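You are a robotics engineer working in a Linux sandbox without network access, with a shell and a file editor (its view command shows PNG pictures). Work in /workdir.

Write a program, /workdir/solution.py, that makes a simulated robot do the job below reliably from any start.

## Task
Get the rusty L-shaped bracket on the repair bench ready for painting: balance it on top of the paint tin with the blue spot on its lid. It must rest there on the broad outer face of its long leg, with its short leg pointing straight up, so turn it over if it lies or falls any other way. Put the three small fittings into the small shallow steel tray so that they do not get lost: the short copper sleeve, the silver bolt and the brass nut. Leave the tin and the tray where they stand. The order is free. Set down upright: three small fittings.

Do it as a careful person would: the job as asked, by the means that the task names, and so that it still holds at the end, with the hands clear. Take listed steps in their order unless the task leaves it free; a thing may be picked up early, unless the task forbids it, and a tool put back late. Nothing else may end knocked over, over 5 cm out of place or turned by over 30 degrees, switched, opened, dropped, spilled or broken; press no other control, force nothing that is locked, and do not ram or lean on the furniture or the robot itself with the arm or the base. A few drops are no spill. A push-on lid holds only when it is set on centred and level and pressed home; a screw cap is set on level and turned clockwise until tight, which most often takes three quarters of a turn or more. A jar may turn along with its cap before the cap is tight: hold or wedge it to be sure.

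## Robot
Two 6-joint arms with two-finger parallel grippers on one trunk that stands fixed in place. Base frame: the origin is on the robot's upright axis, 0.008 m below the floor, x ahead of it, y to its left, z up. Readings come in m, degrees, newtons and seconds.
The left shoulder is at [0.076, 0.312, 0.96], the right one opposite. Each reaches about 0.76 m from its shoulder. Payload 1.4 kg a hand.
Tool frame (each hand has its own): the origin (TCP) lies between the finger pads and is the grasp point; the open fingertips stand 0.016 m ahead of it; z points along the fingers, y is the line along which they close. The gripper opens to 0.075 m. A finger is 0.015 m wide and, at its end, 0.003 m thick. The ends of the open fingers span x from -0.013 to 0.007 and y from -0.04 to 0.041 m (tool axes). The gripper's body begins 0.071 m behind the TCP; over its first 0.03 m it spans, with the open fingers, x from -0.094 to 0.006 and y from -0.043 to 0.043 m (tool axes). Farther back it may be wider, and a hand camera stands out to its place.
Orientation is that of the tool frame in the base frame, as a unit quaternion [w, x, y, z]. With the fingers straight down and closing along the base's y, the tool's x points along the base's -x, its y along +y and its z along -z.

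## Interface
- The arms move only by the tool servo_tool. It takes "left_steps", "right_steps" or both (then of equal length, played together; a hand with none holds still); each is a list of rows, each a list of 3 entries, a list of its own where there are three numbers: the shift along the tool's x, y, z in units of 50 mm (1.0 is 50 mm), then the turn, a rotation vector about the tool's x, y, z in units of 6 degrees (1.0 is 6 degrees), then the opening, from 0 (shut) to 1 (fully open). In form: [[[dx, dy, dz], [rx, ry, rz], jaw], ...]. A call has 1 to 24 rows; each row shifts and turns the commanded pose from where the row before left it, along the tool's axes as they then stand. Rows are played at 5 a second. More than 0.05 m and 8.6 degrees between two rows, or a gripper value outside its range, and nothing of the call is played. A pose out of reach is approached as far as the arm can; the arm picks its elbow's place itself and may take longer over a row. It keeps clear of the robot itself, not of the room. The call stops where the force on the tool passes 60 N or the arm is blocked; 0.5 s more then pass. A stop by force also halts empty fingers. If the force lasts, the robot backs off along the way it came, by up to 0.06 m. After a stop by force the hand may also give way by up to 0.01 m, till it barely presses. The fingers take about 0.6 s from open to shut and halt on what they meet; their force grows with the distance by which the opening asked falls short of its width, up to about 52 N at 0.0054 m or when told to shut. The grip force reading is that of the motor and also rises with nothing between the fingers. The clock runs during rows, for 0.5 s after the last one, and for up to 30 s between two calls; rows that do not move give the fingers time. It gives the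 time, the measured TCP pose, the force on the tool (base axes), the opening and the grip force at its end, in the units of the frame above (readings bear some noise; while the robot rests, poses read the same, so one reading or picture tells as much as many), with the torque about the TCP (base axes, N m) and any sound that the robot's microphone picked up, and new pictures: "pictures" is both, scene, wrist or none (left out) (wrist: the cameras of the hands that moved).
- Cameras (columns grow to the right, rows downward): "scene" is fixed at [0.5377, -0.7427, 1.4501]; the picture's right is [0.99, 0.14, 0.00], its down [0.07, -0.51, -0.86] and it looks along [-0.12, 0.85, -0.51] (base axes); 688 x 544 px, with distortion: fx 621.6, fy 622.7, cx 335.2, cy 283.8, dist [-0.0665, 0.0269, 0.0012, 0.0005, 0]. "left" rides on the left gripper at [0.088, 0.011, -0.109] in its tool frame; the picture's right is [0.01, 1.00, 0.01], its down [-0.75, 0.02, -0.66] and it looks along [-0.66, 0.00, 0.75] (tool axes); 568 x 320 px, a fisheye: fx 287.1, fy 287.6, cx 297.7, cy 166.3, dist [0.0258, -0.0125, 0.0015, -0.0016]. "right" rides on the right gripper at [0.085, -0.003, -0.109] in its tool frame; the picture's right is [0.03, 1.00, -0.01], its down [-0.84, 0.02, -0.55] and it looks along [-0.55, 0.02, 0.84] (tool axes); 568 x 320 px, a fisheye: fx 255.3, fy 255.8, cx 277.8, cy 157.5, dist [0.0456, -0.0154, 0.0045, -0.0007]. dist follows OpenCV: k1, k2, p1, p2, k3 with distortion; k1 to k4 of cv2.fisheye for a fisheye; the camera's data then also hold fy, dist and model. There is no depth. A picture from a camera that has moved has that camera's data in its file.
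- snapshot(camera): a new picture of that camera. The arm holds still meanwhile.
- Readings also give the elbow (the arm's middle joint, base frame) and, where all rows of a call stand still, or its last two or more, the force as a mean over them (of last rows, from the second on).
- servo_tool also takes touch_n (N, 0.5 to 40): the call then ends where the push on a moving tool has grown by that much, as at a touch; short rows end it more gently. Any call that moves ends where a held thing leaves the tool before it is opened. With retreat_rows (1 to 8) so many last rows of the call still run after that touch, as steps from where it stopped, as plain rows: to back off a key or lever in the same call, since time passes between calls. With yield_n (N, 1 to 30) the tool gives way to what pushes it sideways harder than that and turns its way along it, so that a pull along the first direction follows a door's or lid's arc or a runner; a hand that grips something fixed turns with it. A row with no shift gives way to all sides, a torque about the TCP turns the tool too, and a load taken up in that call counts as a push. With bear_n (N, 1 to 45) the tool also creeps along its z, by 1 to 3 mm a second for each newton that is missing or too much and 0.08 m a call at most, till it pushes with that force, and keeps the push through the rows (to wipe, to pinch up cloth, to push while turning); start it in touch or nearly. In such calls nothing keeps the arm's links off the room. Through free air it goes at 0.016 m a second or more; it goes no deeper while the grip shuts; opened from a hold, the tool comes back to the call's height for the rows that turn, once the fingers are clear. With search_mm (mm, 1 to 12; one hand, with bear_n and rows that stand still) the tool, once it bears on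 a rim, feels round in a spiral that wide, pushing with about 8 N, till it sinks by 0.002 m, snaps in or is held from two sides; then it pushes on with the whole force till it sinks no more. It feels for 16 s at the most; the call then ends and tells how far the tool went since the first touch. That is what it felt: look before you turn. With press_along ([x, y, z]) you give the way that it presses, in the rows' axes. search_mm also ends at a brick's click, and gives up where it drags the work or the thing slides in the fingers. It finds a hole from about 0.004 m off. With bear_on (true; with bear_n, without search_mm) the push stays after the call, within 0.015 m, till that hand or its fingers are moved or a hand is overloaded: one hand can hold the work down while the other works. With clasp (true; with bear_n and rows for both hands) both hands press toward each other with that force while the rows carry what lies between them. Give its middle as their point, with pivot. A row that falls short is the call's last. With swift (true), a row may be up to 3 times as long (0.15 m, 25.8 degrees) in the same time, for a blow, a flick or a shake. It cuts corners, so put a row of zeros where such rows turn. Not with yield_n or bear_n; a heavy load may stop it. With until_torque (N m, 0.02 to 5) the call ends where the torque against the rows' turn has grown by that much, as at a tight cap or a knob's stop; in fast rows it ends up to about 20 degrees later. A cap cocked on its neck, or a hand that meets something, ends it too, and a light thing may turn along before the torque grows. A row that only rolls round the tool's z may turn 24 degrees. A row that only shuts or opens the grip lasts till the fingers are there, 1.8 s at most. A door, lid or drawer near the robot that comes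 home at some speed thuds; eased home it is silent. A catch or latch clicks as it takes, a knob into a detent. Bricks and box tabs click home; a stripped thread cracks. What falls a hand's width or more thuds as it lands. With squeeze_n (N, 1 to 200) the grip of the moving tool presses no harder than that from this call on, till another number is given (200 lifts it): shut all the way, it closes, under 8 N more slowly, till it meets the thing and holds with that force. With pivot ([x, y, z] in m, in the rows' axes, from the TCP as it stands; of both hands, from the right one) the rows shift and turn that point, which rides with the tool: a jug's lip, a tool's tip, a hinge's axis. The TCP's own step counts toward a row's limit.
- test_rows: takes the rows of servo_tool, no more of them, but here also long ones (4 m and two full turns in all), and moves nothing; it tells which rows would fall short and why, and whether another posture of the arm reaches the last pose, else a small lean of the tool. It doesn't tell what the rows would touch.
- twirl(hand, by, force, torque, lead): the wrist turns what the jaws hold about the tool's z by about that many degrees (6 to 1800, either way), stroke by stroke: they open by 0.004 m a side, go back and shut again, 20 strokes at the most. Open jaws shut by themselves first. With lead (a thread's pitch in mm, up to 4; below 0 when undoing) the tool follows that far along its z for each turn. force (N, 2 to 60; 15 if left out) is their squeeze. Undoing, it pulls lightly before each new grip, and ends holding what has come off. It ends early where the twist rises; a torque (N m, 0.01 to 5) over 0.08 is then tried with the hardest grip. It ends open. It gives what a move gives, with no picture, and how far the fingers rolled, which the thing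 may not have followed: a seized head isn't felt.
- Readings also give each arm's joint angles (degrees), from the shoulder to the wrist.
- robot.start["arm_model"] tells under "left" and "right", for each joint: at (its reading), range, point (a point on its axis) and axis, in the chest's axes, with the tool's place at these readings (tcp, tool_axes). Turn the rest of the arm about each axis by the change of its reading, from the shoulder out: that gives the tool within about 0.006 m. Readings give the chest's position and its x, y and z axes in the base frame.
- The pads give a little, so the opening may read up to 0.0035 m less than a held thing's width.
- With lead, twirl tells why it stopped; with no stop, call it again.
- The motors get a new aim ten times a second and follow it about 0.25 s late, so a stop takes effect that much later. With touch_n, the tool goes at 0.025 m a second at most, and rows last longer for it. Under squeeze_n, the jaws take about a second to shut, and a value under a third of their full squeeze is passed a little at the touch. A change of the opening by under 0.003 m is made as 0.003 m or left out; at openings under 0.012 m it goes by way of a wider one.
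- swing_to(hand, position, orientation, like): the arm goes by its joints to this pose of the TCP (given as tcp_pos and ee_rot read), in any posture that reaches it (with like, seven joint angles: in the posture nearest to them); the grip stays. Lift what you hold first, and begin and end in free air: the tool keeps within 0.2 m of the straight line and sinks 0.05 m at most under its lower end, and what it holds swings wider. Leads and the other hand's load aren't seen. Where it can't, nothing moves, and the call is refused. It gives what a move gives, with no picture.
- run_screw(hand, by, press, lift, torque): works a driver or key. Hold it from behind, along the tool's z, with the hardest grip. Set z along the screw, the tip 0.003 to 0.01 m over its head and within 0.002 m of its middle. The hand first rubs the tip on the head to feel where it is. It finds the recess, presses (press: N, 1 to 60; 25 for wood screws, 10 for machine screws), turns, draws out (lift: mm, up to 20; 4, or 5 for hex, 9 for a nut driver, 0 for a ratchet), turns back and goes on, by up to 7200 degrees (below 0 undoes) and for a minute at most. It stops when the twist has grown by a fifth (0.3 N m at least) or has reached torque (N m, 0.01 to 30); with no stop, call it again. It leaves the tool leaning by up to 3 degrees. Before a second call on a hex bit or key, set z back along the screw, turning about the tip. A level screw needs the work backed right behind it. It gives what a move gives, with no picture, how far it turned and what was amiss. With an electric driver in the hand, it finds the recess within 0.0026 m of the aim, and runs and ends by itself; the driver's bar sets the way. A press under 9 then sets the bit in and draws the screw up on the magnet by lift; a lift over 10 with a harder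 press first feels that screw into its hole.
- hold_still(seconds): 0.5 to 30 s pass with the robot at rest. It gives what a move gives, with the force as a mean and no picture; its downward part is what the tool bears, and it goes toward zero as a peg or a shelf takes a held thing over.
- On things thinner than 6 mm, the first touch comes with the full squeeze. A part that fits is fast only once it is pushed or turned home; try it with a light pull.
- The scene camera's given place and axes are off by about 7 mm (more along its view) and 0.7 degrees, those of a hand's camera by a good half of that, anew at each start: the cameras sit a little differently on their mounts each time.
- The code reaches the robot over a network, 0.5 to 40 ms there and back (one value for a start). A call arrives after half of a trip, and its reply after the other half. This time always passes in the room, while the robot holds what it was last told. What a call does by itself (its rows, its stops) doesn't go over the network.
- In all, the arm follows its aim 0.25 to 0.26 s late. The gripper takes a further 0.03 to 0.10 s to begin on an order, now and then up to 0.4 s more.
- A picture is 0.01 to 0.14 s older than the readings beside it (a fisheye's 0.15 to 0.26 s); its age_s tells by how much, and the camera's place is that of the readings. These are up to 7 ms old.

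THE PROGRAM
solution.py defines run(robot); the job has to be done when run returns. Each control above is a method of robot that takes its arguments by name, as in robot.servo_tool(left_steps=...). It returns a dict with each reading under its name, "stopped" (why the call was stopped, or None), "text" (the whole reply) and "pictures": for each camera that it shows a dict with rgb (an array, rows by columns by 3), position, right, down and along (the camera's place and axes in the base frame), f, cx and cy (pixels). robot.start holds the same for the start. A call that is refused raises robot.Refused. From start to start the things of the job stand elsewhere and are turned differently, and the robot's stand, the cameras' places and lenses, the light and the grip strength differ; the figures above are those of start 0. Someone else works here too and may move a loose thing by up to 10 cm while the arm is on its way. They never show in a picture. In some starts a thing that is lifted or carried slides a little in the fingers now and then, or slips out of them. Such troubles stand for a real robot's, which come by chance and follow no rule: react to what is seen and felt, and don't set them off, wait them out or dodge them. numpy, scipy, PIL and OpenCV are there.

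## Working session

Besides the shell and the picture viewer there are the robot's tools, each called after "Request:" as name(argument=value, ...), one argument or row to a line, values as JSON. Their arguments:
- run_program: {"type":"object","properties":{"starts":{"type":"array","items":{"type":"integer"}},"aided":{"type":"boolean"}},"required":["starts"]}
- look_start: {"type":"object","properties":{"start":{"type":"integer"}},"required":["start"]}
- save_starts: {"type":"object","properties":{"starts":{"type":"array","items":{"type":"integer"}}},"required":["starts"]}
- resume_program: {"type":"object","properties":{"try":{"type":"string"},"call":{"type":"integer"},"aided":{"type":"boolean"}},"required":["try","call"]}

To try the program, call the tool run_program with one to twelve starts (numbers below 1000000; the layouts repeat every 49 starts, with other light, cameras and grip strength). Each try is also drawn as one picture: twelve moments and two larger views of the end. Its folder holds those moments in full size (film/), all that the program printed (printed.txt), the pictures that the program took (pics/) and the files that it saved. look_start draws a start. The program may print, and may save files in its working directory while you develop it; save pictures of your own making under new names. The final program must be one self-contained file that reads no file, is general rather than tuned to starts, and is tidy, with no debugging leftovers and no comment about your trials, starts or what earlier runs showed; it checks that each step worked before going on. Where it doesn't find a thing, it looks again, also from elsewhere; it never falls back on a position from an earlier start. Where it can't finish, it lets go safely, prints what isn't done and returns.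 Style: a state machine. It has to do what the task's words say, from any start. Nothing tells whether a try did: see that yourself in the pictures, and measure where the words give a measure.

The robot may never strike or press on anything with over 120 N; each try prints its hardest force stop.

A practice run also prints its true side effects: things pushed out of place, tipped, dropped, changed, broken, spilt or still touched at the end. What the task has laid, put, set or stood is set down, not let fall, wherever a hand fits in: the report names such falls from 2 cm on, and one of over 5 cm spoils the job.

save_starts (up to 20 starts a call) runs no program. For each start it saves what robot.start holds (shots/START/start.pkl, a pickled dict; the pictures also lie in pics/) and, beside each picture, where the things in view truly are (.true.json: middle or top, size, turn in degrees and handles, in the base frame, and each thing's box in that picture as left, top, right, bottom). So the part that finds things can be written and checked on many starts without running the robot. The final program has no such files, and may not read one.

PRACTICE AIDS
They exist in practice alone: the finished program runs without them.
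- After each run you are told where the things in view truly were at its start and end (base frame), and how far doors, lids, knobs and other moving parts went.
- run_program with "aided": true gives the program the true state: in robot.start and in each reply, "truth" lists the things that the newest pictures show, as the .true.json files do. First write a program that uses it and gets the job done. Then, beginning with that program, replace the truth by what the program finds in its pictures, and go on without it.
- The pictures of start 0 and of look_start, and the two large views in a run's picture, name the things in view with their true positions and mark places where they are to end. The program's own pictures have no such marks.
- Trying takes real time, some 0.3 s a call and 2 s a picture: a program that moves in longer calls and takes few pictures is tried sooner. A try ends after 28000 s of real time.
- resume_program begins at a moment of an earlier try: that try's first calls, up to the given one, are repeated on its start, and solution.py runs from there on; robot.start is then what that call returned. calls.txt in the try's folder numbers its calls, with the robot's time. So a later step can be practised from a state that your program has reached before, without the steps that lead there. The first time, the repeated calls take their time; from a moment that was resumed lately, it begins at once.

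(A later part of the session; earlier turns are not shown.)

```bash
cd /workdir; cat > summ.py <<'E'
import json,pickle,sys
names=['rusty bracket','bedroom paint tin','drip tray','large bolt','large brass nut','large coupling']
import collections
allnames=collections.Counter()
for nm in names:
    print(nm)
    for s in range(60):
        t=json.load(open(f'shots/{s}/pics/000_scene.true.json'))['things']
        if nm==names[0]:
            for x in t: allnames[x['name']]+=1
        f=[x for x in t if x['name']==nm and 'centre' in x]
        if not f: print(s,'none'); continue
        x=f[0]
        print(s,x['centre'],x['size'],x['yaw'],x['tilt'],x['foot_top_z'])
print(allnames)
E
python3 summ.py
```

```text
rusty bracket
0 [0.501, -0.231, 0.938] [0.16, 0.03, 0.06] -104.0 0 [0.908, 0.968]
1 [0.441, -0.149, 0.923] [0.16, 0.03, 0.06] -72.0 0 [0.893, 0.953]
2 [0.471, -0.401, 0.923] [0.16, 0.03, 0.06] -121.0 0 [0.893, 0.953]
3 [0.399, -0.3, 0.927] [0.16, 0.03, 0.06] -132.0 0 [0.897, 0.957]
4 [0.413, -0.239, 0.929] [0.16, 0.03, 0.06] 75.0 0 [0.899, 0.959]
5 [0.655, -0.366, 0.921] [0.16, 0.03, 0.06] -61.0 0 [0.891, 0.951]
6 [0.547, -0.533, 0.937] [0.16, 0.03, 0.06] -108.0 0 [0.907, 0.967]
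7 [0.607, -0.378, 0.936] [0.16, 0.03, 0.06] 90.0 0 [0.906, 0.966]
8 [0.054, -0.798, 0.935] [0.16, 0.03, 0.06] 82.0 0 [0.905, 0.965]
9 [0.534, -0.205, 0.93] [0.16, 0.03, 0.06] -137.0 0 [0.9, 0.96]
10 [0.485, -0.599, 0.939] [0.16, 0.03, 0.06] 33.0 0 [0.909, 0.969]
11 [0.61, -0.348, 0.921] [0.16, 0.03, 0.06] 94.0 0 [0.891, 0.951]
12 [0.555, -0.379, 0.939] [0.16, 0.03, 0.06] 16.0 0 [0.909, 0.969]
13 [0.496, -0.177, 0.93] [0.16, 0.03, 0.06] 7.0 0 [0.9, 0.96]
14 [0.617, -0.153, 0.93] [0.16, 0.03, 0.06] 51.0 0 [0.9, 0.96]
15 [0.556, -0.397, 0.937] [0.16, 0.03, 0.06] 157.0 0 [0.907, 0.967]
16 [0.661, -0.282, 0.933] [0.16, 0.03, 0.06] 125.0 0 [0.903, 0.963]
17 [0.535, -0.355, 0.935] [0.16, 0.03, 0.06] 41.0 0 [0.905, 0.965]
18 [0.545, -0.228, 0.926] [0.16, 0.03, 0.06] 151.0 0 [0.896, 0.956]
19 [0.521, -0.243, 0.935] [0.16, 0.03, 0.06] 48.0 0 [0.905, 0.965]
20 [0.522, -0.442, 0.932] [0.16, 0.03, 0.06] 79.0 0 [0.902, 0.962]
21 [0.535, -0.215, 0.923] [0.16, 0.03, 0.06] -11.0 0 [0.893, 0.953]
22 [0.587, -0.249, 0.922] [0.16, 0.03, 0.06] 174.0 0 [0.892, 0.952]
23 [0.591, -0.28, 0.929] [0.16, 0.03, 0.06] 80.0 0 [0.899, 0.959]
24 [0.455, -0.306, 0.937] [0.16, 0.03, 0.06] -133.0 0 [0.907, 0.967]
25 [0.496, -0.245, 0.933] [0.16, 0.03, 0.06] 119.0 0 [0.903, 0.963]
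26 [0.587, -0.176, 0.937] [0.16, 0.03, 0.06] -64.0 0 [0.907, 0.967]
27 [0.685, -0.279, 0.925] [0.16, 0.03, 0.06] 81.0 0 [0.895, 0.955]
28 [0.668, -0.374, 0.937] [0.16, 0.03, 0.06] -101.0 0 [0.907, 0.967]
29 [0.692, -0.216, 0.924] [0.16, 0.03, 0.06] -171.0 0 [0.894, 0.954]
30 [0.558, -0.378, 0.921] [0.16, 0.03, 0.06] -25.0 0 [0.891, 0.951]
31 [0.635, -0.339, 0.935] [0.16, 0.03, 0.06] 54.0 0 [0.905, 0.965]
32 [0.707, -0.227, 0.926] [0.16, 0.03, 0.06] 141.0 0 [0.896, 0.956]
33 [0.729, -0.318, 0.925] [0.16, 0.03, 0.06] 145.0 0 [0.895, 0.955]
34 [0.55, -0.303, 0.938] [0.16, 0.03, 0.06] -120.0 0 [0.908, 0.968]
35 [0.502, -0.37, 0.934] [0.16, 0.03, 0.06] -122.0 0 [0.904, 0.964]
36 [0.647, -0.313, 0.924] [0.16, 0.03, 0.06] -176.0 0 [0.894, 0.954]
37 [0.528, -0.21, 0.937] [0.16, 0.03, 0.06] -72.0 0 [0.907, 0.967]
38 [0.563, -0.316, 0.929] [0.16, 0.03, 0.06] -16.0 0 [0.899, 0.959]
39 [0.423, -0.348, 0.925] [0.16, 0.03, 0.06] -100.0 0 [0.895, 0.955]
40 [0.644, -0.174, 0.939] [0.16, 0.03, 0.06] -5.0 0 [0.909, 0.969]
41 [0.595, -0.332, 0.922] [0.16, 0.03, 0.06] 73.0 0 [0.892, 0.952]
42 [0.478, -0.09, 0.931] [0.16, 0.03, 0.06] 127.0 0 [0.901, 0.961]
43 [0.429, -0.238, 0.932] [0.16, 0.03, 0.06] -128.0 0 [0.902, 0.962]
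44 [0.624, -0.258, 0.929] [0.16, 0.03, 0.06] -105.0 0 [0.899, 0.959]
45 [0.601, -0.321, 0.921] [0.16, 0.03, 0.06] 173.0 0 [0.891, 0.951]
46 [0.571, -0.293, 0.925] [0.16, 0.03, 0.06] 134.0 0 [0.895, 0.955]
47 [0.503, -0.556, 0.931] [0.16, 0.03, 0.06] -14.0 0 [0.901, 0.961]
48 [0.341, -0.207, 0.92] [0.16, 0.03, 0.06] -72.0 0 [0.89, 0.95]
49 [0.501, -0.231, 0.938] [0.16, 0.03, 0.06] -104.0 0 [0.908, 0.968]
50 [0.441, -0.149, 0.923] [0.16, 0.03, 0.06] -72.0 0 [0.893, 0.953]
51 [0.471, -0.401, 0.923] [0.16, 0.03, 0.06] -121.0 0 [0.893, 0.953]
52 [0.399, -0.3, 0.927] [0.16, 0.03, 0.06] -132.0 0 [0.897, 0.957]
53 [0.413, -0.239, 0.929] [0.16, 0.03, 0.06] 75.0 0 [0.899, 0.959]
54 [0.655, -0.366, 0.921] [0.16, 0.03, 0.06] -61.0 0 [0.891, 0.951]
55 [0.547, -0.533, 0.937] [0.16, 0.03, 0.06] -108.0 0 [0.907, 0.967]
56 [0.607, -0.378, 0.936] [0.16, 0.03, 0.06] 90.0 0 [0.906, 0.966]
57 [0.054, -0.798, 0.935] [0.16, 0.03, 0.06] 82.0 0 [0.905, 0.965]
58 [0.534, -0.205, 0.93] [0.16, 0.03, 0.06] -137.0 0 [0.9, 0.96]
59 [0.485, -0.599, 0.939] [0.16, 0.03, 0.06] 33.0 0 [0.909, 0.969]
bedroom paint tin
0 [0.621, -0.143, 0.969] [0.106, 0.106, 0.122] 164.0 0 [0.908, 1.03]
1 [0.481, 0.05, 0.954] [0.106, 0.106, 0.122] -82.0 0 [0.893, 1.015]
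2 [0.535, -0.232, 0.954] [0.106, 0.106, 0.122] -87.0 0 [0.893, 1.015]
3 [0.387, -0.123, 0.958] [0.106, 0.106, 0.122] -149.0 0 [0.897, 1.019]
4 [0.587, -0.197, 0.96] [0.106, 0.106, 0.122] -32.0 0 [0.899, 1.021]
5 [0.638, -0.149, 0.952] [0.106, 0.106, 0.122] -131.0 0 [0.891, 1.013]
6 [0.603, -0.352, 0.968] [0.106, 0.106, 0.122] -40.0 0 [0.907, 1.029]
7 [0.658, -0.19, 0.967] [0.106, 0.106, 0.122] -91.0 0 [0.906, 1.028]
8 [0.25, -0.752, 0.966] [0.106, 0.106, 0.122] -142.0 0 [0.905, 1.027]
9 [0.535, 0.004, 0.961] [0.106, 0.106, 0.122] -174.0 0 [0.9, 1.022]
10 [0.425, -0.303, 0.97] [0.106, 0.106, 0.122] -94.0 0 [0.909, 1.031]
11 [0.668, -0.115, 0.952] [0.106, 0.106, 0.122] -64.0 0 [0.891, 1.013]
12 [0.461, -0.239, 0.97] [0.106, 0.106, 0.122] 66.0 0 [0.909, 1.031]
13 [0.573, 0.078, 0.961] [0.106, 0.106, 0.122] 43.0 0 [0.9, 1.022]
14 [0.478, -0.011, 0.961] [0.106, 0.106, 0.122] -115.0 0 [0.9, 1.022]
15 [0.51, -0.161, 0.968] [0.106, 0.106, 0.122] -178.0 0 [0.907, 1.029]
16 [0.484, -0.183, 0.964] [0.106, 0.106, 0.122] 80.0 0 [0.903, 1.025]
17 [0.512, -0.165, 0.966] [0.106, 0.106, 0.122] 71.0 0 [0.905, 1.027]
18 [0.508, -0.068, 0.957] [0.106, 0.106, 0.122] -167.0 0 [0.896, 1.018]
19 [0.706, -0.078, 0.966] [0.106, 0.106, 0.122] -25.0 0 [0.905, 1.027]
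20 [0.507, -0.119, 0.963] [0.106, 0.106, 0.122] -57.0 0 [0.902, 1.024]
21 [0.46, -0.022, 0.954] [0.106, 0.106, 0.122] -166.0 0 [0.893, 1.015]
22 [0.489, -0.078, 0.953] [0.106, 0.106, 0.122] -111.0 0 [0.892, 1.014]
23 [0.422, -0.064, 0.96] [0.106, 0.106, 0.122] -46.0 0 [0.899, 1.021]
24 [0.554, -0.138, 0.968] [0.106, 0.106, 0.122] -162.0 0 [0.907, 1.029]
25 [0.577, -0.065, 0.964] [0.106, 0.106, 0.122] -11.0 0 [0.903, 1.025]
26 [0.599, 0.066, 0.968] [0.106, 0.106, 0.122] -83.0 0 [0.907, 1.029]
27 [0.465, 0.001, 0.956] [0.106, 0.106, 0.122] -141.0 0 [0.895, 1.017]
28 [0.637, -0.131, 0.968] [0.106, 0.106, 0.122] 8.0 0 [0.907, 1.029]
29 [0.524, -0.192, 0.955] [0.106, 0.106, 0.122] 53.0 0 [0.894, 1.016]
30 [0.589, -0.231, 0.952] [0.106, 0.106, 0.122] -134.0 0 [0.891, 1.013]
31 [0.496, -0.102, 0.966] [0.106, 0.106, 0.122] -21.0 0 [0.905, 1.027]
32 [0.623, -0.006, 0.957] [0.106, 0.106, 0.122] 153.0 0 [0.896, 1.018]
33 [0.586, -0.105, 0.956] [0.106, 0.106, 0.122] -100.0 0 [0.895, 1.017]
34 [0.612, -0.073, 0.969] [0.106, 0.106, 0.122] -29.0 0 [0.908, 1.03]
35 [0.576, -0.091, 0.965] [0.106, 0.106, 0.122] -127.0 0 [0.904, 1.026]
36 [0.584, -0.043, 0.955] [0.106, 0.106, 0.122] -6.0 0 [0.894, 1.016]
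37 [0.606, -0.052, 0.968] [0.106, 0.106, 0.122] 8.0 0 [0.907, 1.029]
38 [0.479, -0.132, 0.96] [0.106, 0.106, 0.122] -175.0 0 [0.899, 1.021]
39 [0.539, -0.19, 0.956] [0.106, 0.106, 0.122] 16.0 0 [0.895, 1.017]
40 [0.738, -0.041, 0.97] [0.106, 0.106, 0.122] 68.0 0 [0.909, 1.031]
41 [0.527, -0.15, 0.953] [0.106, 0.106, 0.122] -40.0 0 [0.892, 1.014]
42 [0.583, 0.086, 0.962] [0.106, 0.106, 0.122] -80.0 0 [0.901, 1.023]
43 [0.428, -0.014, 0.963] [0.106, 0.106, 0.122] 16.0 0 [0.902, 1.024]
44 [0.478, -0.209, 0.96] [0.106, 0.106, 0.122] -29.0 0 [0.899, 1.021]
45 [0.525, -0.13, 0.952] [0.106, 0.106, 0.122] 66.0 0 [0.891, 1.013]
46 [0.579, -0.079, 0.956] [0.106, 0.106, 0.122] -65.0 0 [0.895, 1.017]
47 [0.557, -0.373, 0.962] [0.106, 0.106, 0.122] 106.0 0 [0.901, 1.023]
48 [0.519, -0.166, 0.951] [0.106, 0.106, 0.122] 150.0 0 [0.89, 1.012]
49 [0.621, -0.143, 0.969] [0.106, 0.106, 0.122] 164.0 0 [0.908, 1.03]
50 [0.481, 0.05, 0.954] [0.106, 0.106, 0.122] -82.0 0 [0.893, 1.015]
51 [0.535, -0.232, 0.954] [0.106, 0.106, 0.122] -87.0 0 [0.893, 1.015]
52 [0.387, -0.123, 0.958] [0.106, 0.106, 0.122] -149.0 0 [0.897, 1.019]
53 [0.587, -0.197, 0.96] [0.106, 0.106, 0.122] -32.0 0 [0.899, 1.021]
54 [0.638, -0.149, 0.952] [0.106, 0.106, 0.122] -131.0 0 [0.891, 1.013]
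55 [0.603, -0.352, 0.968] [0.106, 0.106, 0.122] -40.0 0 [0.907, 1.029]
56 [0.658, -0.19, 0.967] [0.106, 0.106, 0.122] -91.0 0 [0.906, 1.028]
57 [0.25, -0.752, 0.966] [0.106, 0.106, 0.122] -142.0 0 [0.905, 1.027]
58 [0.535, 0.004, 0.961] [0.106, 0.106, 0.122] -174.0 0 [0.9, 1.022]
59 [0.425, -0.303, 0.97] [0.106, 0.106, 0.122] -94.0 0 [0.909, 1.031]
drip tray
0 [0.45, 0.078, 0.915] [0.113, 0.079, 0.014] -11.0 0 [0.908, 0.922]
1 [0.489, 0.237, 0.9] [0.109, 0.075, 0.013] -5.0 0 [0.893, 0.906]
2 [0.365, -0.096, 0.9] [0.109, 0.076, 0.013] 135.0 0 [0.893, 0.906]
3 [0.383, 0.047, 0.904] [0.108, 0.075, 0.013] -115.0 0 [0.897, 0.91]
4 [0.416, -0.078, 0.905] [0.107, 0.074, 0.013] 33.0 0 [0.899, 0.912]
5 [0.548, 0.077, 0.898] [0.112, 0.078, 0.014] -119.0 0 [0.891, 0.904]
6 [0.509, -0.099, 0.914] [0.109, 0.076, 0.013] 65.0 0 [0.907, 0.921]
7 [0.455, 0.036, 0.912] [0.109, 0.076, 0.013] -141.0 0 [0.906, 0.919]
8 [0.276, -0.554, 0.912] [0.109, 0.076, 0.013] 24.0 0 [0.905, 0.919]
9 [0.398, 0.293, 0.907] [0.11, 0.077, 0.013] -164.0 0 [0.9, 0.914]
10 [0.437, -0.174, 0.916] [0.113, 0.079, 0.014] -85.0 0 [0.909, 0.922]
11 [0.524, 0.03, 0.898] [0.115, 0.08, 0.014] -69.0 0 [0.891, 0.905]
12 [0.485, 0.096, 0.916] [0.107, 0.074, 0.013] 16.0 0 [0.909, 0.922]
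13 [0.445, 0.219, 0.907] [0.107, 0.075, 0.013] -97.0 0 [0.9, 0.913]
14 [0.476, 0.237, 0.907] [0.107, 0.074, 0.013] 69.0 0 [0.9, 0.913]
15 [0.435, -0.004, 0.914] [0.112, 0.078, 0.014] -95.0 0 [0.907, 0.92]
16 [0.601, -0.004, 0.91] [0.114, 0.08, 0.014] 173.0 0 [0.903, 0.917]
17 none
18 [0.517, 0.06, 0.902] [0.112, 0.078, 0.014] -37.0 0 [0.896, 0.909]
19 [0.534, 0.154, 0.912] [0.112, 0.078, 0.014] -15.0 0 [0.905, 0.919]
20 none
21 [0.469, 0.16, 0.9] [0.111, 0.077, 0.013] -126.0 0 [0.893, 0.906]
22 [0.475, 0.133, 0.899] [0.11, 0.077, 0.013] 92.0 0 [0.893, 0.906]
23 [0.442, 0.245, 0.906] [0.113, 0.079, 0.014] -103.0 0 [0.899, 0.913]
24 [0.445, 0.008, 0.914] [0.107, 0.074, 0.013] 116.0 0 [0.907, 0.92]
25 [0.421, 0.063, 0.91] [0.107, 0.075, 0.013] 149.0 0 [0.903, 0.916]
26 [0.437, 0.212, 0.914] [0.106, 0.074, 0.013] 127.0 0 [0.907, 0.92]
27 [0.572, 0.214, 0.902] [0.109, 0.076, 0.013] 75.0 0 [0.895, 0.908]
28 [0.502, 0.096, 0.913] [0.108, 0.075, 0.013] 84.0 0 [0.907, 0.92]
29 [0.505, 0.072, 0.901] [0.114, 0.079, 0.014] -81.0 0 [0.894, 0.908]
30 [0.594, 0.014, 0.898] [0.114, 0.08, 0.014] 68.0 0 [0.891, 0.905]
31 [0.45, 0.109, 0.912] [0.11, 0.076, 0.013] -108.0 0 [0.905, 0.918]
32 [0.505, 0.269, 0.903] [0.114, 0.079, 0.014] -2.0 0 [0.896, 0.91]
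33 [0.463, 0.092, 0.902] [0.115, 0.08, 0.014] 76.0 0 [0.895, 0.909]
34 [0.456, 0.189, 0.915] [0.11, 0.076, 0.013] -31.0 0 [0.908, 0.922]
35 [0.416, 0.028, 0.911] [0.115, 0.08, 0.014] -141.0 0 [0.904, 0.918]
36 [0.466, 0.053, 0.9] [0.108, 0.075, 0.013] 108.0 0 [0.894, 0.907]
37 [0.402, 0.076, 0.914] [0.109, 0.076, 0.013] 56.0 0 [0.907, 0.92]
38 [0.454, 0.052, 0.906] [0.113, 0.078, 0.014] -79.0 0 [0.899, 0.912]
39 [0.425, -0.01, 0.902] [0.107, 0.075, 0.013] 92.0 0 [0.895, 0.909]
40 [0.535, 0.196, 0.916] [0.107, 0.074, 0.013] -94.0 0 [0.909, 0.922]
41 [0.418, 0.029, 0.899] [0.109, 0.076, 0.013] -103.0 0 [0.892, 0.905]
42 [0.404, 0.147, 0.908] [0.11, 0.076, 0.013] -45.0 0 [0.901, 0.915]
43 [0.444, 0.184, 0.909] [0.108, 0.075, 0.013] -73.0 0 [0.902, 0.915]
44 [0.417, 0.001, 0.906] [0.108, 0.075, 0.013] -48.0 0 [0.899, 0.912]
45 [0.461, 0.052, 0.898] [0.112, 0.078, 0.014] 33.0 0 [0.891, 0.905]
46 [0.427, 0.012, 0.901] [0.107, 0.075, 0.013] 8.0 0 [0.895, 0.908]
47 none
48 [0.374, -0.054, 0.897] [0.108, 0.075, 0.013] 77.0 0 [0.89, 0.904]
49 [0.45, 0.078, 0.915] [0.113, 0.079, 0.014] -11.0 0 [0.908, 0.922]
50 [0.489, 0.237, 0.9] [0.109, 0.075, 0.013] -5.0 0 [0.893, 0.906]
51 [0.365, -0.096, 0.9] [0.109, 0.076, 0.013] 135.0 0 [0.893, 0.906]
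52 [0.383, 0.047, 0.904] [0.108, 0.075, 0.013] -115.0 0 [0.897, 0.91]
53 [0.416, -0.078, 0.905] [0.107, 0.074, 0.013] 33.0 0 [0.899, 0.912]
54 [0.548, 0.077, 0.898] [0.112, 0.078, 0.014] -119.0 0 [0.891, 0.904]
55 [0.509, -0.099, 0.914] [0.109, 0.076, 0.013] 65.0 0 [0.907, 0.921]
56 [0.455, 0.036, 0.912] [0.109, 0.076, 0.013] -141.0 0 [0.906, 0.919]
57 [0.276, -0.554, 0.912] [0.109, 0.076, 0.013] 24.0 0 [0.905, 0.919]
58 [0.398, 0.293, 0.907] [0.11, 0.077, 0.013] -164.0 0 [0.9, 0.914]
59 [0.437, -0.174, 0.916] [0.113, 0.079, 0.014] -85.0 0 [0.909, 0.922]
large bolt
0 [0.654, 0.139, 0.914] [0.054, 0.017, 0.015] 21.0 4 [0.905, 0.923]
1 [0.481, 0.437, 0.899] [0.054, 0.017, 0.015] 141.0 4 [0.89, 0.908]
2 [0.394, 0.097, 0.899] [0.054, 0.017, 0.015] -119.0 4 [0.89, 0.908]
3 [0.509, 0.173, 0.903] [0.054, 0.017, 0.015] -161.0 4 [0.894, 0.912]
4 [0.589, -0.075, 0.905] [0.054, 0.017, 0.015] -169.0 4 [0.895, 0.914]
5 [0.603, -0.012, 0.897] [0.054, 0.017, 0.015] 10.0 4 [0.888, 0.906]
6 [0.69, -0.037, 0.913] [0.054, 0.017, 0.015] -58.0 4 [0.904, 0.922]
7 [0.582, 0.046, 0.912] [0.054, 0.017, 0.015] -59.0 4 [0.903, 0.921]
8 [0.447, -0.631, 0.911] [0.054, 0.017, 0.015] -157.0 4 [0.902, 0.92]
9 [0.591, 0.316, 0.906] [0.054, 0.017, 0.015] -25.0 4 [0.897, 0.915]
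10 [0.619, -0.191, 0.915] [0.054, 0.017, 0.015] 151.0 4 [0.906, 0.924]
11 [0.537, 0.155, 0.897] [0.054, 0.017, 0.015] 88.0 4 [0.888, 0.906]
12 [0.674, -0.135, 0.915] [0.054, 0.017, 0.015] -173.0 4 [0.906, 0.924]
13 [0.685, 0.158, 0.906] [0.054, 0.017, 0.015] -66.0 4 [0.897, 0.915]
14 [0.575, 0.076, 0.906] [0.054, 0.017, 0.015] -112.0 4 [0.897, 0.915]
15 [0.685, -0.155, 0.913] [0.054, 0.017, 0.015] 179.0 4 [0.904, 0.922]
16 [0.568, 0.085, 0.909] [0.054, 0.017, 0.015] 146.0 4 [0.9, 0.918]
17 [0.567, 0.167, 0.911] [0.054, 0.017, 0.015] 98.0 4 [0.902, 0.92]
18 [0.617, 0.171, 0.902] [0.054, 0.017, 0.015] 128.0 4 [0.892, 0.911]
19 [0.712, 0.009, 0.911] [0.054, 0.017, 0.015] 6.0 4 [0.902, 0.92]
20 [0.656, -0.163, 0.908] [0.054, 0.017, 0.015] 95.0 4 [0.899, 0.917]
21 [0.623, 0.198, 0.899] [0.054, 0.017, 0.015] -159.0 4 [0.89, 0.908]
22 [0.625, 0.008, 0.898] [0.054, 0.017, 0.015] 140.0 4 [0.889, 0.907]
23 [0.595, -0.015, 0.905] [0.054, 0.017, 0.015] 121.0 4 [0.896, 0.914]
24 [0.601, 0.055, 0.913] [0.054, 0.017, 0.015] 133.0 4 [0.904, 0.922]
25 [0.551, 0.045, 0.909] [0.054, 0.017, 0.015] -129.0 4 [0.9, 0.918]
26 [0.6, 0.255, 0.913] [0.054, 0.017, 0.015] -144.0 4 [0.904, 0.922]
27 [0.615, 0.305, 0.901] [0.054, 0.017, 0.015] -177.0 4 [0.892, 0.91]
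28 [0.73, -0.037, 0.913] [0.054, 0.017, 0.015] 26.0 4 [0.904, 0.922]
29 [0.687, 0.182, 0.9] [0.054, 0.017, 0.015] -71.0 4 [0.891, 0.909]
30 [0.591, -0.132, 0.897] [0.054, 0.017, 0.015] 21.0 4 [0.888, 0.906]
31 [0.661, -0.095, 0.911] [0.054, 0.017, 0.015] -97.0 4 [0.902, 0.92]
32 [0.748, 0.239, 0.902] [0.054, 0.017, 0.015] 31.0 4 [0.893, 0.911]
33 [0.549, 0.106, 0.901] [0.054, 0.017, 0.015] -102.0 4 [0.892, 0.91]
34 [0.669, 0.209, 0.914] [0.054, 0.017, 0.015] 42.0 4 [0.905, 0.923]
35 [0.718, 0.094, 0.91] [0.054, 0.017, 0.015] -18.0 4 [0.901, 0.919]
36 [0.707, 0.081, 0.9] [0.054, 0.017, 0.015] 66.0 4 [0.891, 0.909]
37 [0.555, 0.186, 0.913] [0.054, 0.017, 0.015] 119.0 4 [0.904, 0.922]
38 [0.578, -0.015, 0.905] [0.054, 0.017, 0.015] -179.0 4 [0.896, 0.914]
39 [0.564, -0.046, 0.901] [0.054, 0.017, 0.015] 18.0 4 [0.892, 0.91]
40 [0.771, 0.131, 0.915] [0.054, 0.017, 0.015] 118.0 4 [0.906, 0.924]
41 [0.451, 0.272, 0.898] [0.054, 0.017, 0.015] -109.0 4 [0.889, 0.907]
42 [0.612, 0.265, 0.907] [0.054, 0.017, 0.015] -67.0 4 [0.898, 0.916]
43 [0.557, -0.021, 0.908] [0.054, 0.017, 0.015] 7.0 4 [0.899, 0.917]
44 [0.569, -0.045, 0.905] [0.054, 0.017, 0.015] 133.0 4 [0.896, 0.914]
45 [0.603, 0.017, 0.897] [0.054, 0.017, 0.015] 34.0 4 [0.888, 0.906]
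46 [0.656, 0.098, 0.901] [0.054, 0.017, 0.015] 153.0 4 [0.891, 0.91]
47 [0.671, -0.032, 0.907] [0.054, 0.017, 0.015] 53.0 4 [0.898, 0.916]
48 [0.573, 0.041, 0.896] [0.054, 0.017, 0.015] -21.0 4 [0.887, 0.905]
49 [0.654, 0.139, 0.914] [0.054, 0.017, 0.015] 21.0 4 [0.905, 0.923]
50 [0.481, 0.437, 0.899] [0.054, 0.017, 0.015] 141.0 4 [0.89, 0.908]
51 [0.394, 0.097, 0.899] [0.054, 0.017, 0.015] -119.0 4 [0.89, 0.908]
52 [0.509, 0.173, 0.903] [0.054, 0.017, 0.015] -161.0 4 [0.894, 0.912]
53 [0.588, -0.075, 0.905] [0.054, 0.017, 0.015] -169.0 4 [0.895, 0.914]
54 [0.603, -0.012, 0.897] [0.054, 0.017, 0.015] 10.0 4 [0.888, 0.906]
55 [0.69, -0.037, 0.913] [0.054, 0.017, 0.015] -58.0 4 [0.904, 0.922]
56 [0.582, 0.046, 0.912] [0.054, 0.017, 0.015] -59.0 4 [0.903, 0.921]
57 [0.447, -0.631, 0.911] [0.054, 0.017, 0.015] -157.0 4 [0.902, 0.92]
58 [0.591, 0.316, 0.906] [0.054, 0.017, 0.015] -25.0 4 [0.897, 0.915]
59 [0.62, -0.192, 0.915] [0.054, 0.017, 0.015] 151.0 4 [0.906, 0.924]
large brass nut
0 [0.559, 0.24, 0.913] [0.024, 0.021, 0.01] 140.0 0 [0.908, 0.918]
1 [0.622, 0.189, 0.898] [0.025, 0.021, 0.01] 101.0 0 [0.893, 0.903]
2 [0.475, -0.116, 0.898] [0.024, 0.021, 0.01] -15.0 0 [0.893, 0.903]
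3 [0.496, 0.327, 0.902] [0.022, 0.019, 0.009] 53.0 0 [0.897, 0.906]
4 [0.387, 0.226, 0.903] [0.023, 0.02, 0.01] 102.0 0 [0.899, 0.908]
5 [0.605, 0.213, 0.895] [0.021, 0.018, 0.009] -164.0 0 [0.891, 0.9]
6 [0.605, 0.083, 0.912] [0.023, 0.02, 0.01] -130.0 0 [0.907, 0.917]
7 [0.61, 0.127, 0.911] [0.024, 0.021, 0.01] -174.0 0 [0.906, 0.916]
8 [0.474, -0.345, 0.91] [0.024, 0.021, 0.01] -95.0 0 [0.905, 0.915]
9 [0.376, 0.484, 0.905] [0.022, 0.019, 0.009] -22.0 0 [0.9, 0.909]
10 [0.509, 0.132, 0.914] [0.025, 0.021, 0.01] -50.0 0 [0.909, 0.919]
11 [0.483, 0.157, 0.896] [0.022, 0.019, 0.009] 177.0 0 [0.891, 0.901]
12 [0.58, 0.152, 0.914] [0.022, 0.019, 0.009] -142.0 0 [0.909, 0.918]
13 [0.406, 0.429, 0.905] [0.023, 0.02, 0.01] 76.0 0 [0.9, 0.91]
14 [0.586, 0.303, 0.905] [0.024, 0.02, 0.01] -113.0 0 [0.9, 0.91]
15 [0.424, 0.152, 0.912] [0.023, 0.02, 0.01] 31.0 0 [0.907, 0.916]
16 [0.499, 0.105, 0.908] [0.022, 0.019, 0.009] -5.0 0 [0.903, 0.912]
17 [0.393, 0.052, 0.91] [0.024, 0.021, 0.01] 47.0 0 [0.905, 0.915]
18 [0.372, 0.271, 0.9] [0.022, 0.019, 0.009] 71.0 0 [0.896, 0.905]
19 [0.662, 0.136, 0.91] [0.023, 0.02, 0.01] 86.0 0 [0.905, 0.915]
20 [0.371, 0.169, 0.907] [0.024, 0.02, 0.01] -113.0 0 [0.902, 0.912]
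21 [0.484, 0.302, 0.897] [0.022, 0.019, 0.009] -168.0 0 [0.893, 0.902]
22 [0.587, 0.342, 0.897] [0.022, 0.019, 0.009] -125.0 0 [0.892, 0.902]
23 [0.646, 0.285, 0.904] [0.024, 0.02, 0.01] 173.0 0 [0.899, 0.909]
24 [0.623, 0.207, 0.912] [0.022, 0.019, 0.009] 47.0 0 [0.907, 0.916]
25 [0.528, 0.288, 0.908] [0.023, 0.02, 0.01] 164.0 0 [0.903, 0.913]
26 [0.603, 0.36, 0.912] [0.023, 0.02, 0.01] 76.0 0 [0.907, 0.917]
27 [0.669, 0.043, 0.9] [0.024, 0.021, 0.01] 76.0 0 [0.895, 0.905]
28 [0.519, 0.27, 0.911] [0.022, 0.019, 0.009] -125.0 0 [0.907, 0.916]
29 [0.658, 0.267, 0.899] [0.022, 0.019, 0.009] -102.0 0 [0.894, 0.903]
30 [0.535, 0.233, 0.896] [0.024, 0.021, 0.01] -67.0 0 [0.891, 0.901]
31 [0.494, 0.211, 0.91] [0.022, 0.019, 0.009] -114.0 0 [0.905, 0.915]
32 [0.721, 0.309, 0.901] [0.023, 0.02, 0.01] 149.0 0 [0.896, 0.905]
33 [0.645, 0.263, 0.9] [0.023, 0.02, 0.01] 65.0 0 [0.895, 0.905]
34 [0.548, 0.346, 0.913] [0.022, 0.019, 0.009] -153.0 0 [0.908, 0.918]
35 [0.491, 0.221, 0.909] [0.023, 0.02, 0.01] -138.0 0 [0.904, 0.913]
36 [0.482, 0.268, 0.899] [0.024, 0.021, 0.01] 89.0 0 [0.894, 0.904]
37 [0.386, 0.181, 0.912] [0.024, 0.021, 0.01] -90.0 0 [0.907, 0.917]
38 [0.545, 0.263, 0.903] [0.022, 0.019, 0.009] -98.0 0 [0.899, 0.908]
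39 [0.491, 0.217, 0.9] [0.022, 0.019, 0.009] -134.0 0 [0.895, 0.905]
40 [0.517, 0.326, 0.914] [0.022, 0.019, 0.009] -146.0 0 [0.909, 0.918]
41 [0.602, 0.056, 0.897] [0.024, 0.021, 0.01] 41.0 0 [0.892, 0.902]
42 [0.481, 0.439, 0.907] [0.024, 0.021, 0.01] 101.0 0 [0.901, 0.912]
43 [0.637, 0.273, 0.907] [0.024, 0.021, 0.01] 136.0 0 [0.902, 0.912]
44 [0.478, 0.111, 0.904] [0.022, 0.019, 0.009] -168.0 0 [0.899, 0.908]
45 [0.436, 0.251, 0.896] [0.024, 0.021, 0.01] 176.0 0 [0.891, 0.901]
46 [0.436, 0.245, 0.899] [0.022, 0.019, 0.009] -33.0 0 [0.895, 0.904]
47 [0.454, -0.036, 0.907] [0.024, 0.021, 0.01] 93.0 0 [0.901, 0.912]
48 [0.563, 0.16, 0.896] [0.025, 0.021, 0.01] 81.0 0 [0.89, 0.901]
49 [0.559, 0.24, 0.913] [0.024, 0.021, 0.01] 140.0 0 [0.908, 0.918]
50 [0.622, 0.189, 0.898] [0.025, 0.021, 0.01] 101.0 0 [0.893, 0.903]
51 [0.475, -0.116, 0.898] [0.024, 0.021, 0.01] -15.0 0 [0.893, 0.903]
52 [0.496, 0.327, 0.902] [0.022, 0.019, 0.009] 53.0 0 [0.897, 0.906]
53 [0.387, 0.226, 0.903] [0.023, 0.02, 0.01] 102.0 0 [0.899, 0.908]
54 [0.605, 0.213, 0.895] [0.021, 0.018, 0.009] -164.0 0 [0.891, 0.9]
55 [0.605, 0.083, 0.912] [0.023, 0.02, 0.01] -130.0 0 [0.907, 0.917]
56 [0.61, 0.127, 0.911] [0.024, 0.021, 0.01] -174.0 0 [0.906, 0.916]
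57 [0.474, -0.345, 0.91] [0.024, 0.021, 0.01] -95.0 0 [0.905, 0.915]
58 [0.376, 0.484, 0.905] [0.022, 0.019, 0.009] -22.0 0 [0.9, 0.909]
59 [0.509, 0.132, 0.914] [0.025, 0.021, 0.01] -50.0 0 [0.909, 0.919]
large coupling
0 [0.669, 0.108, 0.92] [0.023, 0.023, 0.024] -108.0 0 [0.908, 0.931]
1 [0.58, 0.436, 0.905] [0.023, 0.023, 0.024] 161.0 0 [0.893, 0.917]
2 [0.506, 0.017, 0.906] [0.025, 0.025, 0.026] -137.0 0 [0.893, 0.919]
3 [0.575, 0.175, 0.909] [0.022, 0.022, 0.023] 138.0 0 [0.897, 0.921]
4 [0.671, 0.101, 0.91] [0.023, 0.023, 0.024] 176.0 0 [0.899, 0.922]
5 [0.656, 0.178, 0.903] [0.023, 0.023, 0.024] -160.0 0 [0.891, 0.915]
6 [0.522, 0.072, 0.92] [0.023, 0.023, 0.024] 169.0 0 [0.907, 0.932]
7 [0.694, 0.14, 0.918] [0.024, 0.024, 0.025] 116.0 0 [0.906, 0.931]
8 [0.493, -0.596, 0.917] [0.023, 0.023, 0.024] 89.0 0 [0.905, 0.93]
9 [0.57, 0.399, 0.913] [0.025, 0.025, 0.026] 107.0 0 [0.9, 0.926]
10 [0.598, -0.081, 0.922] [0.025, 0.025, 0.026] -134.0 0 [0.909, 0.935]
11 [0.595, 0.219, 0.904] [0.023, 0.023, 0.024] -171.0 0 [0.891, 0.916]
12 [0.597, -0.127, 0.922] [0.025, 0.025, 0.026] -77.0 0 [0.909, 0.935]
13 [0.644, 0.221, 0.912] [0.023, 0.023, 0.024] -68.0 0 [0.9, 0.925]
14 [0.724, 0.198, 0.913] [0.024, 0.024, 0.025] -143.0 0 [0.9, 0.925]
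15 [0.564, 0.119, 0.919] [0.024, 0.024, 0.025] 115.0 0 [0.907, 0.932]
16 [0.652, 0.116, 0.916] [0.025, 0.025, 0.026] -94.0 0 [0.903, 0.929]
17 [0.511, 0.222, 0.919] [0.026, 0.026, 0.027] -114.0 0 [0.905, 0.932]
18 [0.658, 0.291, 0.907] [0.023, 0.023, 0.023] 0.0 0 [0.896, 0.919]
19 [0.717, 0.115, 0.917] [0.023, 0.023, 0.024] 106.0 0 [0.905, 0.929]
20 [0.608, -0.016, 0.914] [0.024, 0.024, 0.025] 140.0 0 [0.902, 0.927]
21 [0.576, 0.229, 0.905] [0.023, 0.023, 0.024] 12.0 0 [0.893, 0.917]
22 [0.611, 0.277, 0.906] [0.025, 0.025, 0.026] 21.0 0 [0.892, 0.919]
23 [0.546, 0.348, 0.912] [0.024, 0.024, 0.024] -97.0 0 [0.899, 0.924]
24 [0.666, 0.245, 0.919] [0.023, 0.023, 0.024] -169.0 0 [0.907, 0.931]
25 [0.57, 0.12, 0.916] [0.024, 0.024, 0.025] -42.0 0 [0.903, 0.929]
26 [0.602, 0.415, 0.92] [0.025, 0.025, 0.026] -82.0 0 [0.907, 0.934]
27 [0.664, 0.333, 0.908] [0.025, 0.025, 0.026] -159.0 0 [0.895, 0.921]
28 [0.588, 0.116, 0.918] [0.023, 0.023, 0.023] -155.0 0 [0.907, 0.93]
29 [0.567, 0.284, 0.907] [0.025, 0.025, 0.026] 154.0 0 [0.894, 0.92]
30 [0.434, 0.151, 0.903] [0.023, 0.023, 0.024] 30.0 0 [0.891, 0.915]
31 [0.583, 0.218, 0.918] [0.025, 0.025, 0.026] -65.0 0 [0.905, 0.931]
32 [0.749, 0.404, 0.908] [0.024, 0.024, 0.024] 45.0 0 [0.896, 0.92]
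33 [0.584, 0.206, 0.908] [0.025, 0.025, 0.026] 102.0 0 [0.895, 0.921]
34 [0.581, 0.297, 0.921] [0.024, 0.024, 0.025] 28.0 0 [0.908, 0.933]
35 [0.565, 0.241, 0.916] [0.024, 0.024, 0.025] -5.0 0 [0.904, 0.928]
36 [0.577, 0.092, 0.905] [0.022, 0.022, 0.023] 18.0 0 [0.894, 0.917]
37 [0.622, 0.099, 0.919] [0.022, 0.022, 0.023] 35.0 0 [0.907, 0.93]
38 [0.671, 0.279, 0.912] [0.025, 0.025, 0.026] 65.0 0 [0.899, 0.925]
39 [0.55, 0.213, 0.908] [0.023, 0.023, 0.024] -62.0 0 [0.895, 0.92]
40 [0.796, 0.197, 0.921] [0.022, 0.022, 0.023] 74.0 0 [0.909, 0.932]
41 [0.666, 0.143, 0.904] [0.023, 0.023, 0.024] 18.0 0 [0.892, 0.916]
42 [0.661, 0.402, 0.913] [0.022, 0.022, 0.023] -157.0 0 [0.901, 0.925]
43 [0.558, 0.033, 0.914] [0.023, 0.023, 0.024] 47.0 0 [0.902, 0.926]
44 [0.593, 0.188, 0.911] [0.023, 0.023, 0.024] 85.0 0 [0.899, 0.923]
45 [0.551, 0.192, 0.903] [0.023, 0.023, 0.024] -120.0 0 [0.891, 0.915]
46 [0.672, 0.289, 0.907] [0.024, 0.024, 0.025] 143.0 0 [0.895, 0.92]
47 [0.576, 0.028, 0.915] [0.025, 0.025, 0.026] 121.0 0 [0.901, 0.928]
48 [0.63, 0.02, 0.903] [0.023, 0.023, 0.024] 26.0 0 [0.89, 0.915]
49 [0.669, 0.108, 0.92] [0.023, 0.023, 0.024] -108.0 0 [0.908, 0.931]
50 [0.58, 0.436, 0.905] [0.023, 0.023, 0.024] 161.0 0 [0.893, 0.917]
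51 [0.506, 0.017, 0.906] [0.025, 0.025, 0.026] -137.0 0 [0.893, 0.919]
52 [0.575, 0.175, 0.909] [0.022, 0.022, 0.023] 138.0 0 [0.897, 0.921]
53 [0.671, 0.101, 0.91] [0.023, 0.023, 0.024] 176.0 0 [0.899, 0.922]
54 [0.656, 0.178, 0.903] [0.023, 0.023, 0.024] -160.0 0 [0.891, 0.915]
55 [0.522, 0.072, 0.92] [0.023, 0.023, 0.024] 169.0 0 [0.907, 0.932]
56 [0.694, 0.14, 0.918] [0.024, 0.024, 0.025] 116.0 0 [0.906, 0.931]
57 [0.493, -0.596, 0.917] [0.023, 0.023, 0.024] 89.0 0 [0.905, 0.93]
58 [0.57, 0.399, 0.913] [0.025, 0.025, 0.026] 107.0 0 [0.9, 0.926]
59 [0.598, -0.081, 0.922] [0.025, 0.025, 0.026] -134.0 0 [0.909, 0.935]
Counter({'expired card': 225, 'drip tray': 117, 'rusty bracket': 60, 'bedroom paint tin': 60, 'large bolt': 60, 'large brass nut': 60, 'large coupling': 60, 'card stand': 57, 'wire wheel': 47, 'wire wheel switch': 39, 'paint shaker start button': 21, 'paint shaker door': 16, 'ultrasonic cleaner start button': 13, 'shredder switch': 9, 'lid': 2, 'empty jar': 2})
```

```bash
cd /workdir; mkdir -p v; cat > mont.py <<'E'
import cv2,numpy as np,sys
def mont(files,cols,out,scale=1.0,labels=None):
    ims=[]
    for i,f in enumerate(files):
        im=cv2.imread(f) if isinstance(f,str) else f.copy()
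        if scale!=1: im=cv2.resize(im,None,fx=scale,fy=scale,interpolation=cv2.INTER_AREA if scale<1 else cv2.INTER_CUBIC)
        if labels: cv2.putText(im,str(labels[i]),(4,16),0,0.55,(0,255,255),2)
        ims.append(im)
    H=max(i.shape[0] for i in ims); W=max(i.shape[1] for i in ims)
    rows=(len(ims)+cols-1)//cols
    o=np.zeros((rows*H,cols*W,3),np.uint8)
    for k,im in enumerate(ims):
        r,c=divmod(k,cols); o[r*H:r*H+im.shape[0],c*W:c*W+im.shape[1]]=im
    cv2.imwrite(out,o)
if __name__=='__main__':
    for k in range(0,49,6):
        ss=list(range(k,min(k+6,54)))
        mont([f'shots/{s}/pics/000_scene.png' for s in ss],3,f'v/sc{k}.png',1.0,ss)
E
python3 mont.py; python3 - <<'E'
import pickle,numpy as np
for s in range(60):
    d=pickle.load(open(f'/workdir/shots/{s}/start.pkl','rb'))
    p=d['pictures']['scene']
    print(s,p['position'],np.round(p['along'],2),p['f'],p['rgb'].shape[:2],np.round(d['left_tcp_pos'],2),np.round(d['right_tcp_pos'],2),d['pictures']['left']['rgb'].shape[:2],d['pictures']['left']['f'],d['pictures']['right']['f'])
E
```

```text
0 [ 0.5377 -0.7427  1.4501] [-0.12  0.85 -0.51] 621.6 (544, 688) [0.24 0.46 1.03] [ 0.31 -0.3   0.88] (320, 568) 287.1 255.3
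1 [0.5825 0.8977 1.4043] [-0.22 -0.86 -0.46] 543.5 (544, 688) [0.3  0.3  0.89] [ 0.31 -0.3   0.88] (320, 568) 272.2 267.2
2 [ 0.3741 -1.26    1.5035] [ 0.06  0.92 -0.38] 679.0 (544, 688) [0.31 0.3  1.03] [ 0.24 -0.46  1.03] (320, 568) 285.8 266.1
3 [-0.0729  1.1067  1.286 ] [ 0.37 -0.9  -0.21] 685.8 (544, 688) [0.31 0.3  1.03] [ 0.24 -0.46  1.03] (320, 568) 276.5 273.1
4 [0.8293 1.0009 1.4347] [-0.32 -0.89 -0.32] 672.3 (544, 688) [0.31 0.3  1.03] [ 0.24 -0.46  1.03] (320, 568) 267.4 306.4
5 [0.1765 0.707  1.4319] [ 0.39 -0.77 -0.5 ] 497.5 (544, 688) [0.31 0.3  0.88] [ 0.31 -0.3   0.88] (320, 568) 284.6 295.4
6 [ 0.2845 -1.081   1.3429] [ 0.2   0.93 -0.31] 679.0 (544, 688) [0.31 0.3  0.88] [ 0.27 -0.59  0.89] (320, 568) 292.6 257.1
7 [0.4442 0.8112 1.2485] [ 0.1  -0.98 -0.19] 692.7 (544, 688) [0.31 0.3  0.88] [ 0.3  -0.3   0.88] (320, 568) 286.1 286.5
8 [-0.783  -0.459   1.5203] [ 0.91 -0.15 -0.39] 685.8 (544, 688) [0.4  0.3  0.88] [ 0.3  -0.24  0.88] (320, 568) 283.1 257.0
9 [0.6397 0.8769 1.4608] [-0.27 -0.82 -0.51] 563.9 (544, 688) [0.3  0.3  1.03] [ 0.24 -0.46  1.03] (320, 568) 271.8 275.8
10 [0.6775 0.7167 1.3634] [-0.27 -0.9  -0.34] 637.4 (544, 688) [0.31 0.3  1.03] [ 0.24 -0.46  1.03] (320, 568) 282.5 263.2
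11 [ 0.5112 -0.9166  1.3788] [ 0.01  0.92 -0.4 ] 614.7 (544, 688) [0.31 0.3  0.88] [ 0.3  -0.3   0.88] (320, 568) 282.6 268.5
12 [ 0.6329 -0.8538  1.4393] [-0.23  0.86 -0.46] 666.1 (544, 688) [0.3  0.25 0.89] [ 0.29 -0.38  0.88] (320, 568) 267.3 261.3
13 [0.7391 0.8441 1.4372] [-0.32 -0.82 -0.47] 590.0 (544, 688) [0.31 0.3  0.89] [ 0.31 -0.3   0.88] (320, 568) 290.9 296.2
14 [0.5362 1.1248 1.5305] [-0.04 -0.91 -0.41] 672.3 (544, 688) [0.31 0.3  0.88] [ 0.31 -0.3   0.88] (320, 568) 283.8 275.7
15 [0.7666 0.7347 1.3036] [-0.36 -0.9  -0.26] 679.0 (544, 688) [0.31 0.3  0.89] [ 0.3  -0.56  0.89] (320, 568) 263.2 271.2
16 [0.4949 1.3052 1.4132] [-0.02 -0.97 -0.23] 679.0 (544, 688) [0.24 0.46 1.03] [ 0.31 -0.3   0.88] (320, 568) 261.1 282.5
17 [0.6179 0.8792 1.5066] [-0.22 -0.87 -0.44] 672.3 (544, 688) [0.24 0.46 1.03] [ 0.33 -0.54  0.89] (320, 568) 274.7 271.8
18 [ 0.6894 -0.7749  1.3375] [-0.31  0.89 -0.33] 685.8 (544, 688) [0.3  0.3  0.88] [ 0.31 -0.3   0.88] (320, 568) 252.8 286.0
19 [0.6508 0.7962 1.3792] [-0.18 -0.92 -0.36] 670.1 (544, 688) [0.4  0.3  0.89] [ 0.31 -0.3   0.88] (320, 568) 289.1 271.0
20 [0.5149 1.2493 1.5928] [-0.04 -0.93 -0.37] 699.6 (544, 688) [0.24 0.46 1.03] [ 0.29 -0.57  0.89] (320, 568) 283.1 277.5
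21 [0.635  0.7354 1.4274] [-0.26 -0.83 -0.49] 547.3 (544, 688) [0.31 0.3  0.88] [ 0.31 -0.3   0.88] (320, 568) 270.2 291.1
22 [ 0.507  -0.7654  1.4014] [-0.07  0.9  -0.44] 638.0 (544, 688) [0.31 0.3  0.88] [ 0.31 -0.3   0.88] (320, 568) 284.9 279.6
23 [0.8108 0.6924 1.4386] [-0.46 -0.74 -0.5 ] 508.8 (544, 688) [0.32 0.3  1.03] [ 0.24 -0.47  1.03] (320, 568) 275.6 259.5
24 [0.5321 0.919  1.447 ] [-0.07 -0.92 -0.39] 672.3 (544, 688) [0.24 0.46 1.03] [ 0.29 -0.38  0.88] (320, 568) 265.7 278.1
25 [0.4751 0.9195 1.2983] [-0.02 -0.96 -0.27] 685.8 (544, 688) [0.24 0.46 1.03] [ 0.31 -0.3   0.88] (320, 568) 288.9 269.4
26 [0.5071 1.2371 1.56  ] [-0.02 -0.91 -0.42] 659.1 (544, 688) [0.24 0.46 1.03] [ 0.31 -0.3   0.88] (320, 568) 272.2 267.5
27 [0.5258 0.7971 1.4298] [-0.04 -0.87 -0.48] 544.5 (544, 688) [0.31 0.3  0.89] [ 0.31 -0.3   0.88] (320, 568) 266.6 264.7
28 [0.7917 0.7325 1.4568] [-0.34 -0.82 -0.46] 588.4 (544, 688) [0.31 0.3  0.88] [ 0.33 -0.54  0.89] (320, 568) 274.8 289.9
29 [0.3146 0.768  1.4357] [ 0.22 -0.87 -0.45] 582.4 (544, 688) [0.31 0.3  0.89] [ 0.31 -0.3   0.88] (320, 568) 281.0 272.8
30 [0.4008 1.161  1.2886] [-0.01 -0.98 -0.2 ] 659.1 (544, 688) [0.31 0.3  0.88] [ 0.29 -0.38  0.88] (320, 568) 260.8 277.6
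31 [0.5295 0.7842 1.4064] [-0.13 -0.91 -0.4 ] 620.4 (544, 688) [0.31 0.3  0.9 ] [ 0.31 -0.3   0.88] (320, 568) 282.1 296.0
32 [0.3218 1.1665 1.5971] [ 0.23 -0.87 -0.44] 672.3 (544, 688) [0.31 0.3  0.89] [ 0.4  -0.3   0.88] (320, 568) 259.5 283.8
33 [0.6243 1.2037 1.2777] [-0.1  -0.98 -0.18] 692.7 (544, 688) [0.31 0.3  0.88] [ 0.31 -0.3   0.88] (320, 568) 271.9 261.1
34 [0.6791 1.1251 1.4548] [-0.14 -0.93 -0.35] 672.3 (544, 688) [0.3  0.25 0.89] [ 0.31 -0.3   0.88] (320, 568) 282.5 289.0
35 [ 0.2877 -0.8786  1.4568] [ 0.2   0.86 -0.46] 623.1 (544, 688) [0.31 0.3  1.03] [ 0.24 -0.46  1.03] (320, 568) 277.4 297.3
36 [0.6346 0.7864 1.3657] [-0.19 -0.9  -0.39] 609.6 (544, 688) [0.31 0.3  0.88] [ 0.31 -0.3   0.88] (320, 568) 254.1 262.0
37 [0.2722 1.2544 1.4887] [ 0.14 -0.94 -0.31] 659.1 (544, 688) [0.24 0.46 1.03] [ 0.3  -0.3   0.88] (320, 568) 280.2 264.1
38 [0.7297 0.7135 1.4522] [-0.27 -0.82 -0.51] 533.2 (544, 688) [0.31 0.3  1.03] [ 0.24 -0.46  1.03] (320, 568) 296.2 274.2
39 [0.8052 0.6475 1.3767] [-0.48 -0.78 -0.4 ] 597.8 (544, 688) [0.31 0.3  0.89] [ 0.32 -0.54  0.89] (320, 568) 271.8 293.7
40 [0.5704 1.2189 1.3573] [ 0.04 -0.97 -0.25] 679.0 (544, 688) [0.4  0.3  0.89] [ 0.31 -0.3   0.88] (320, 568) 255.2 279.9
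41 [0.5296 0.7564 1.3034] [-0.11 -0.93 -0.35] 548.0 (544, 688) [0.31 0.3  1.03] [ 0.24 -0.46  1.03] (320, 568) 269.1 253.1
42 [0.7953 0.8612 1.2979] [-0.42 -0.85 -0.32] 567.0 (544, 688) [0.31 0.3  0.88] [ 0.3  -0.3   0.88] (320, 568) 287.7 278.5
43 [0.8096 0.7142 1.3111] [-0.52 -0.78 -0.35] 528.5 (544, 688) [0.31 0.3  1.03] [ 0.24 -0.46  1.03] (320, 568) 277.9 267.5
44 [0.6286 0.9183 1.3751] [-0.21 -0.93 -0.31] 692.7 (544, 688) [0.24 0.46 1.03] [ 0.31 -0.3   0.88] (320, 568) 287.7 273.8
45 [0.7441 0.7521 1.3374] [-0.35 -0.87 -0.34] 631.3 (544, 688) [0.3  0.3  0.88] [ 0.31 -0.3   0.88] (320, 568) 280.9 291.3
46 [0.5799 0.8078 1.3039] [-0.05 -0.94 -0.32] 588.9 (544, 688) [0.31 0.3  1.03] [ 0.24 -0.46  1.03] (320, 568) 293.7 272.6
47 [ 0.3242 -1.0679  1.4295] [ 0.14  0.89 -0.44] 689.5 (544, 688) [0.31 0.3  0.89] [ 0.24 -0.6   0.89] (320, 568) 288.8 277.0
48 [-0.1874  1.3574  1.4618] [ 0.35 -0.91 -0.24] 652.5 (544, 688) [0.31 0.3  1.03] [ 0.24 -0.46  1.03] (320, 568) 266.2 256.6
49 [ 0.4896 -0.7523  1.4373] [-0.05  0.87 -0.49] 632.7 (544, 688) [0.24 0.46 1.03] [ 0.31 -0.3   0.88] (320, 568) 276.1 263.3
50 [0.295  0.8911 1.4405] [ 0.19 -0.85 -0.49] 543.8 (544, 688) [0.3  0.3  0.89] [ 0.31 -0.3   0.88] (320, 568) 278.7 273.0
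51 [ 0.3092 -0.9643  1.244 ] [ 0.05  0.98 -0.21] 665.9 (544, 688) [0.31 0.3  1.03] [ 0.24 -0.46  1.03] (320, 568) 290.8 279.6
52 [ 0.5346 -0.8785  1.4384] [-0.2   0.87 -0.45] 656.9 (544, 688) [0.31 0.3  1.03] [ 0.24 -0.46  1.03] (320, 568) 280.6 250.4
53 [0.5618 0.7432 1.2855] [-0.11 -0.95 -0.3 ] 587.8 (544, 688) [0.3  0.3  1.03] [ 0.24 -0.46  1.03] (320, 568) 286.6 279.2
54 [0.3632 0.7939 1.3282] [ 0.17 -0.93 -0.32] 677.1 (544, 688) [0.31 0.3  0.88] [ 0.31 -0.3   0.88] (320, 568) 274.2 293.1
55 [0.5121 1.1231 1.4611] [-0.03 -0.96 -0.29] 685.8 (544, 688) [0.31 0.3  0.88] [ 0.27 -0.58  0.89] (320, 568) 283.7 282.1
56 [0.495  0.7839 1.3527] [-0.03 -0.95 -0.31] 659.1 (544, 688) [0.31 0.3  0.88] [ 0.3  -0.3   0.88] (320, 568) 269.4 287.9
57 [-0.6176 -0.9605  1.4299] [ 0.8   0.46 -0.38] 672.3 (544, 688) [0.4  0.3  0.88] [ 0.3  -0.24  0.88] (320, 568) 287.1 269.0
58 [ 0.8125 -0.8059  1.3715] [-0.52  0.78 -0.35] 592.6 (544, 688) [0.3  0.3  1.03] [ 0.24 -0.46  1.03] (320, 568) 296.8 276.8
59 [0.6747 0.7077 1.3912] [-0.27 -0.89 -0.37] 613.9 (544, 688) [0.31 0.3  1.03] [ 0.24 -0.46  1.03] (320, 568) 290.1 303.9
```

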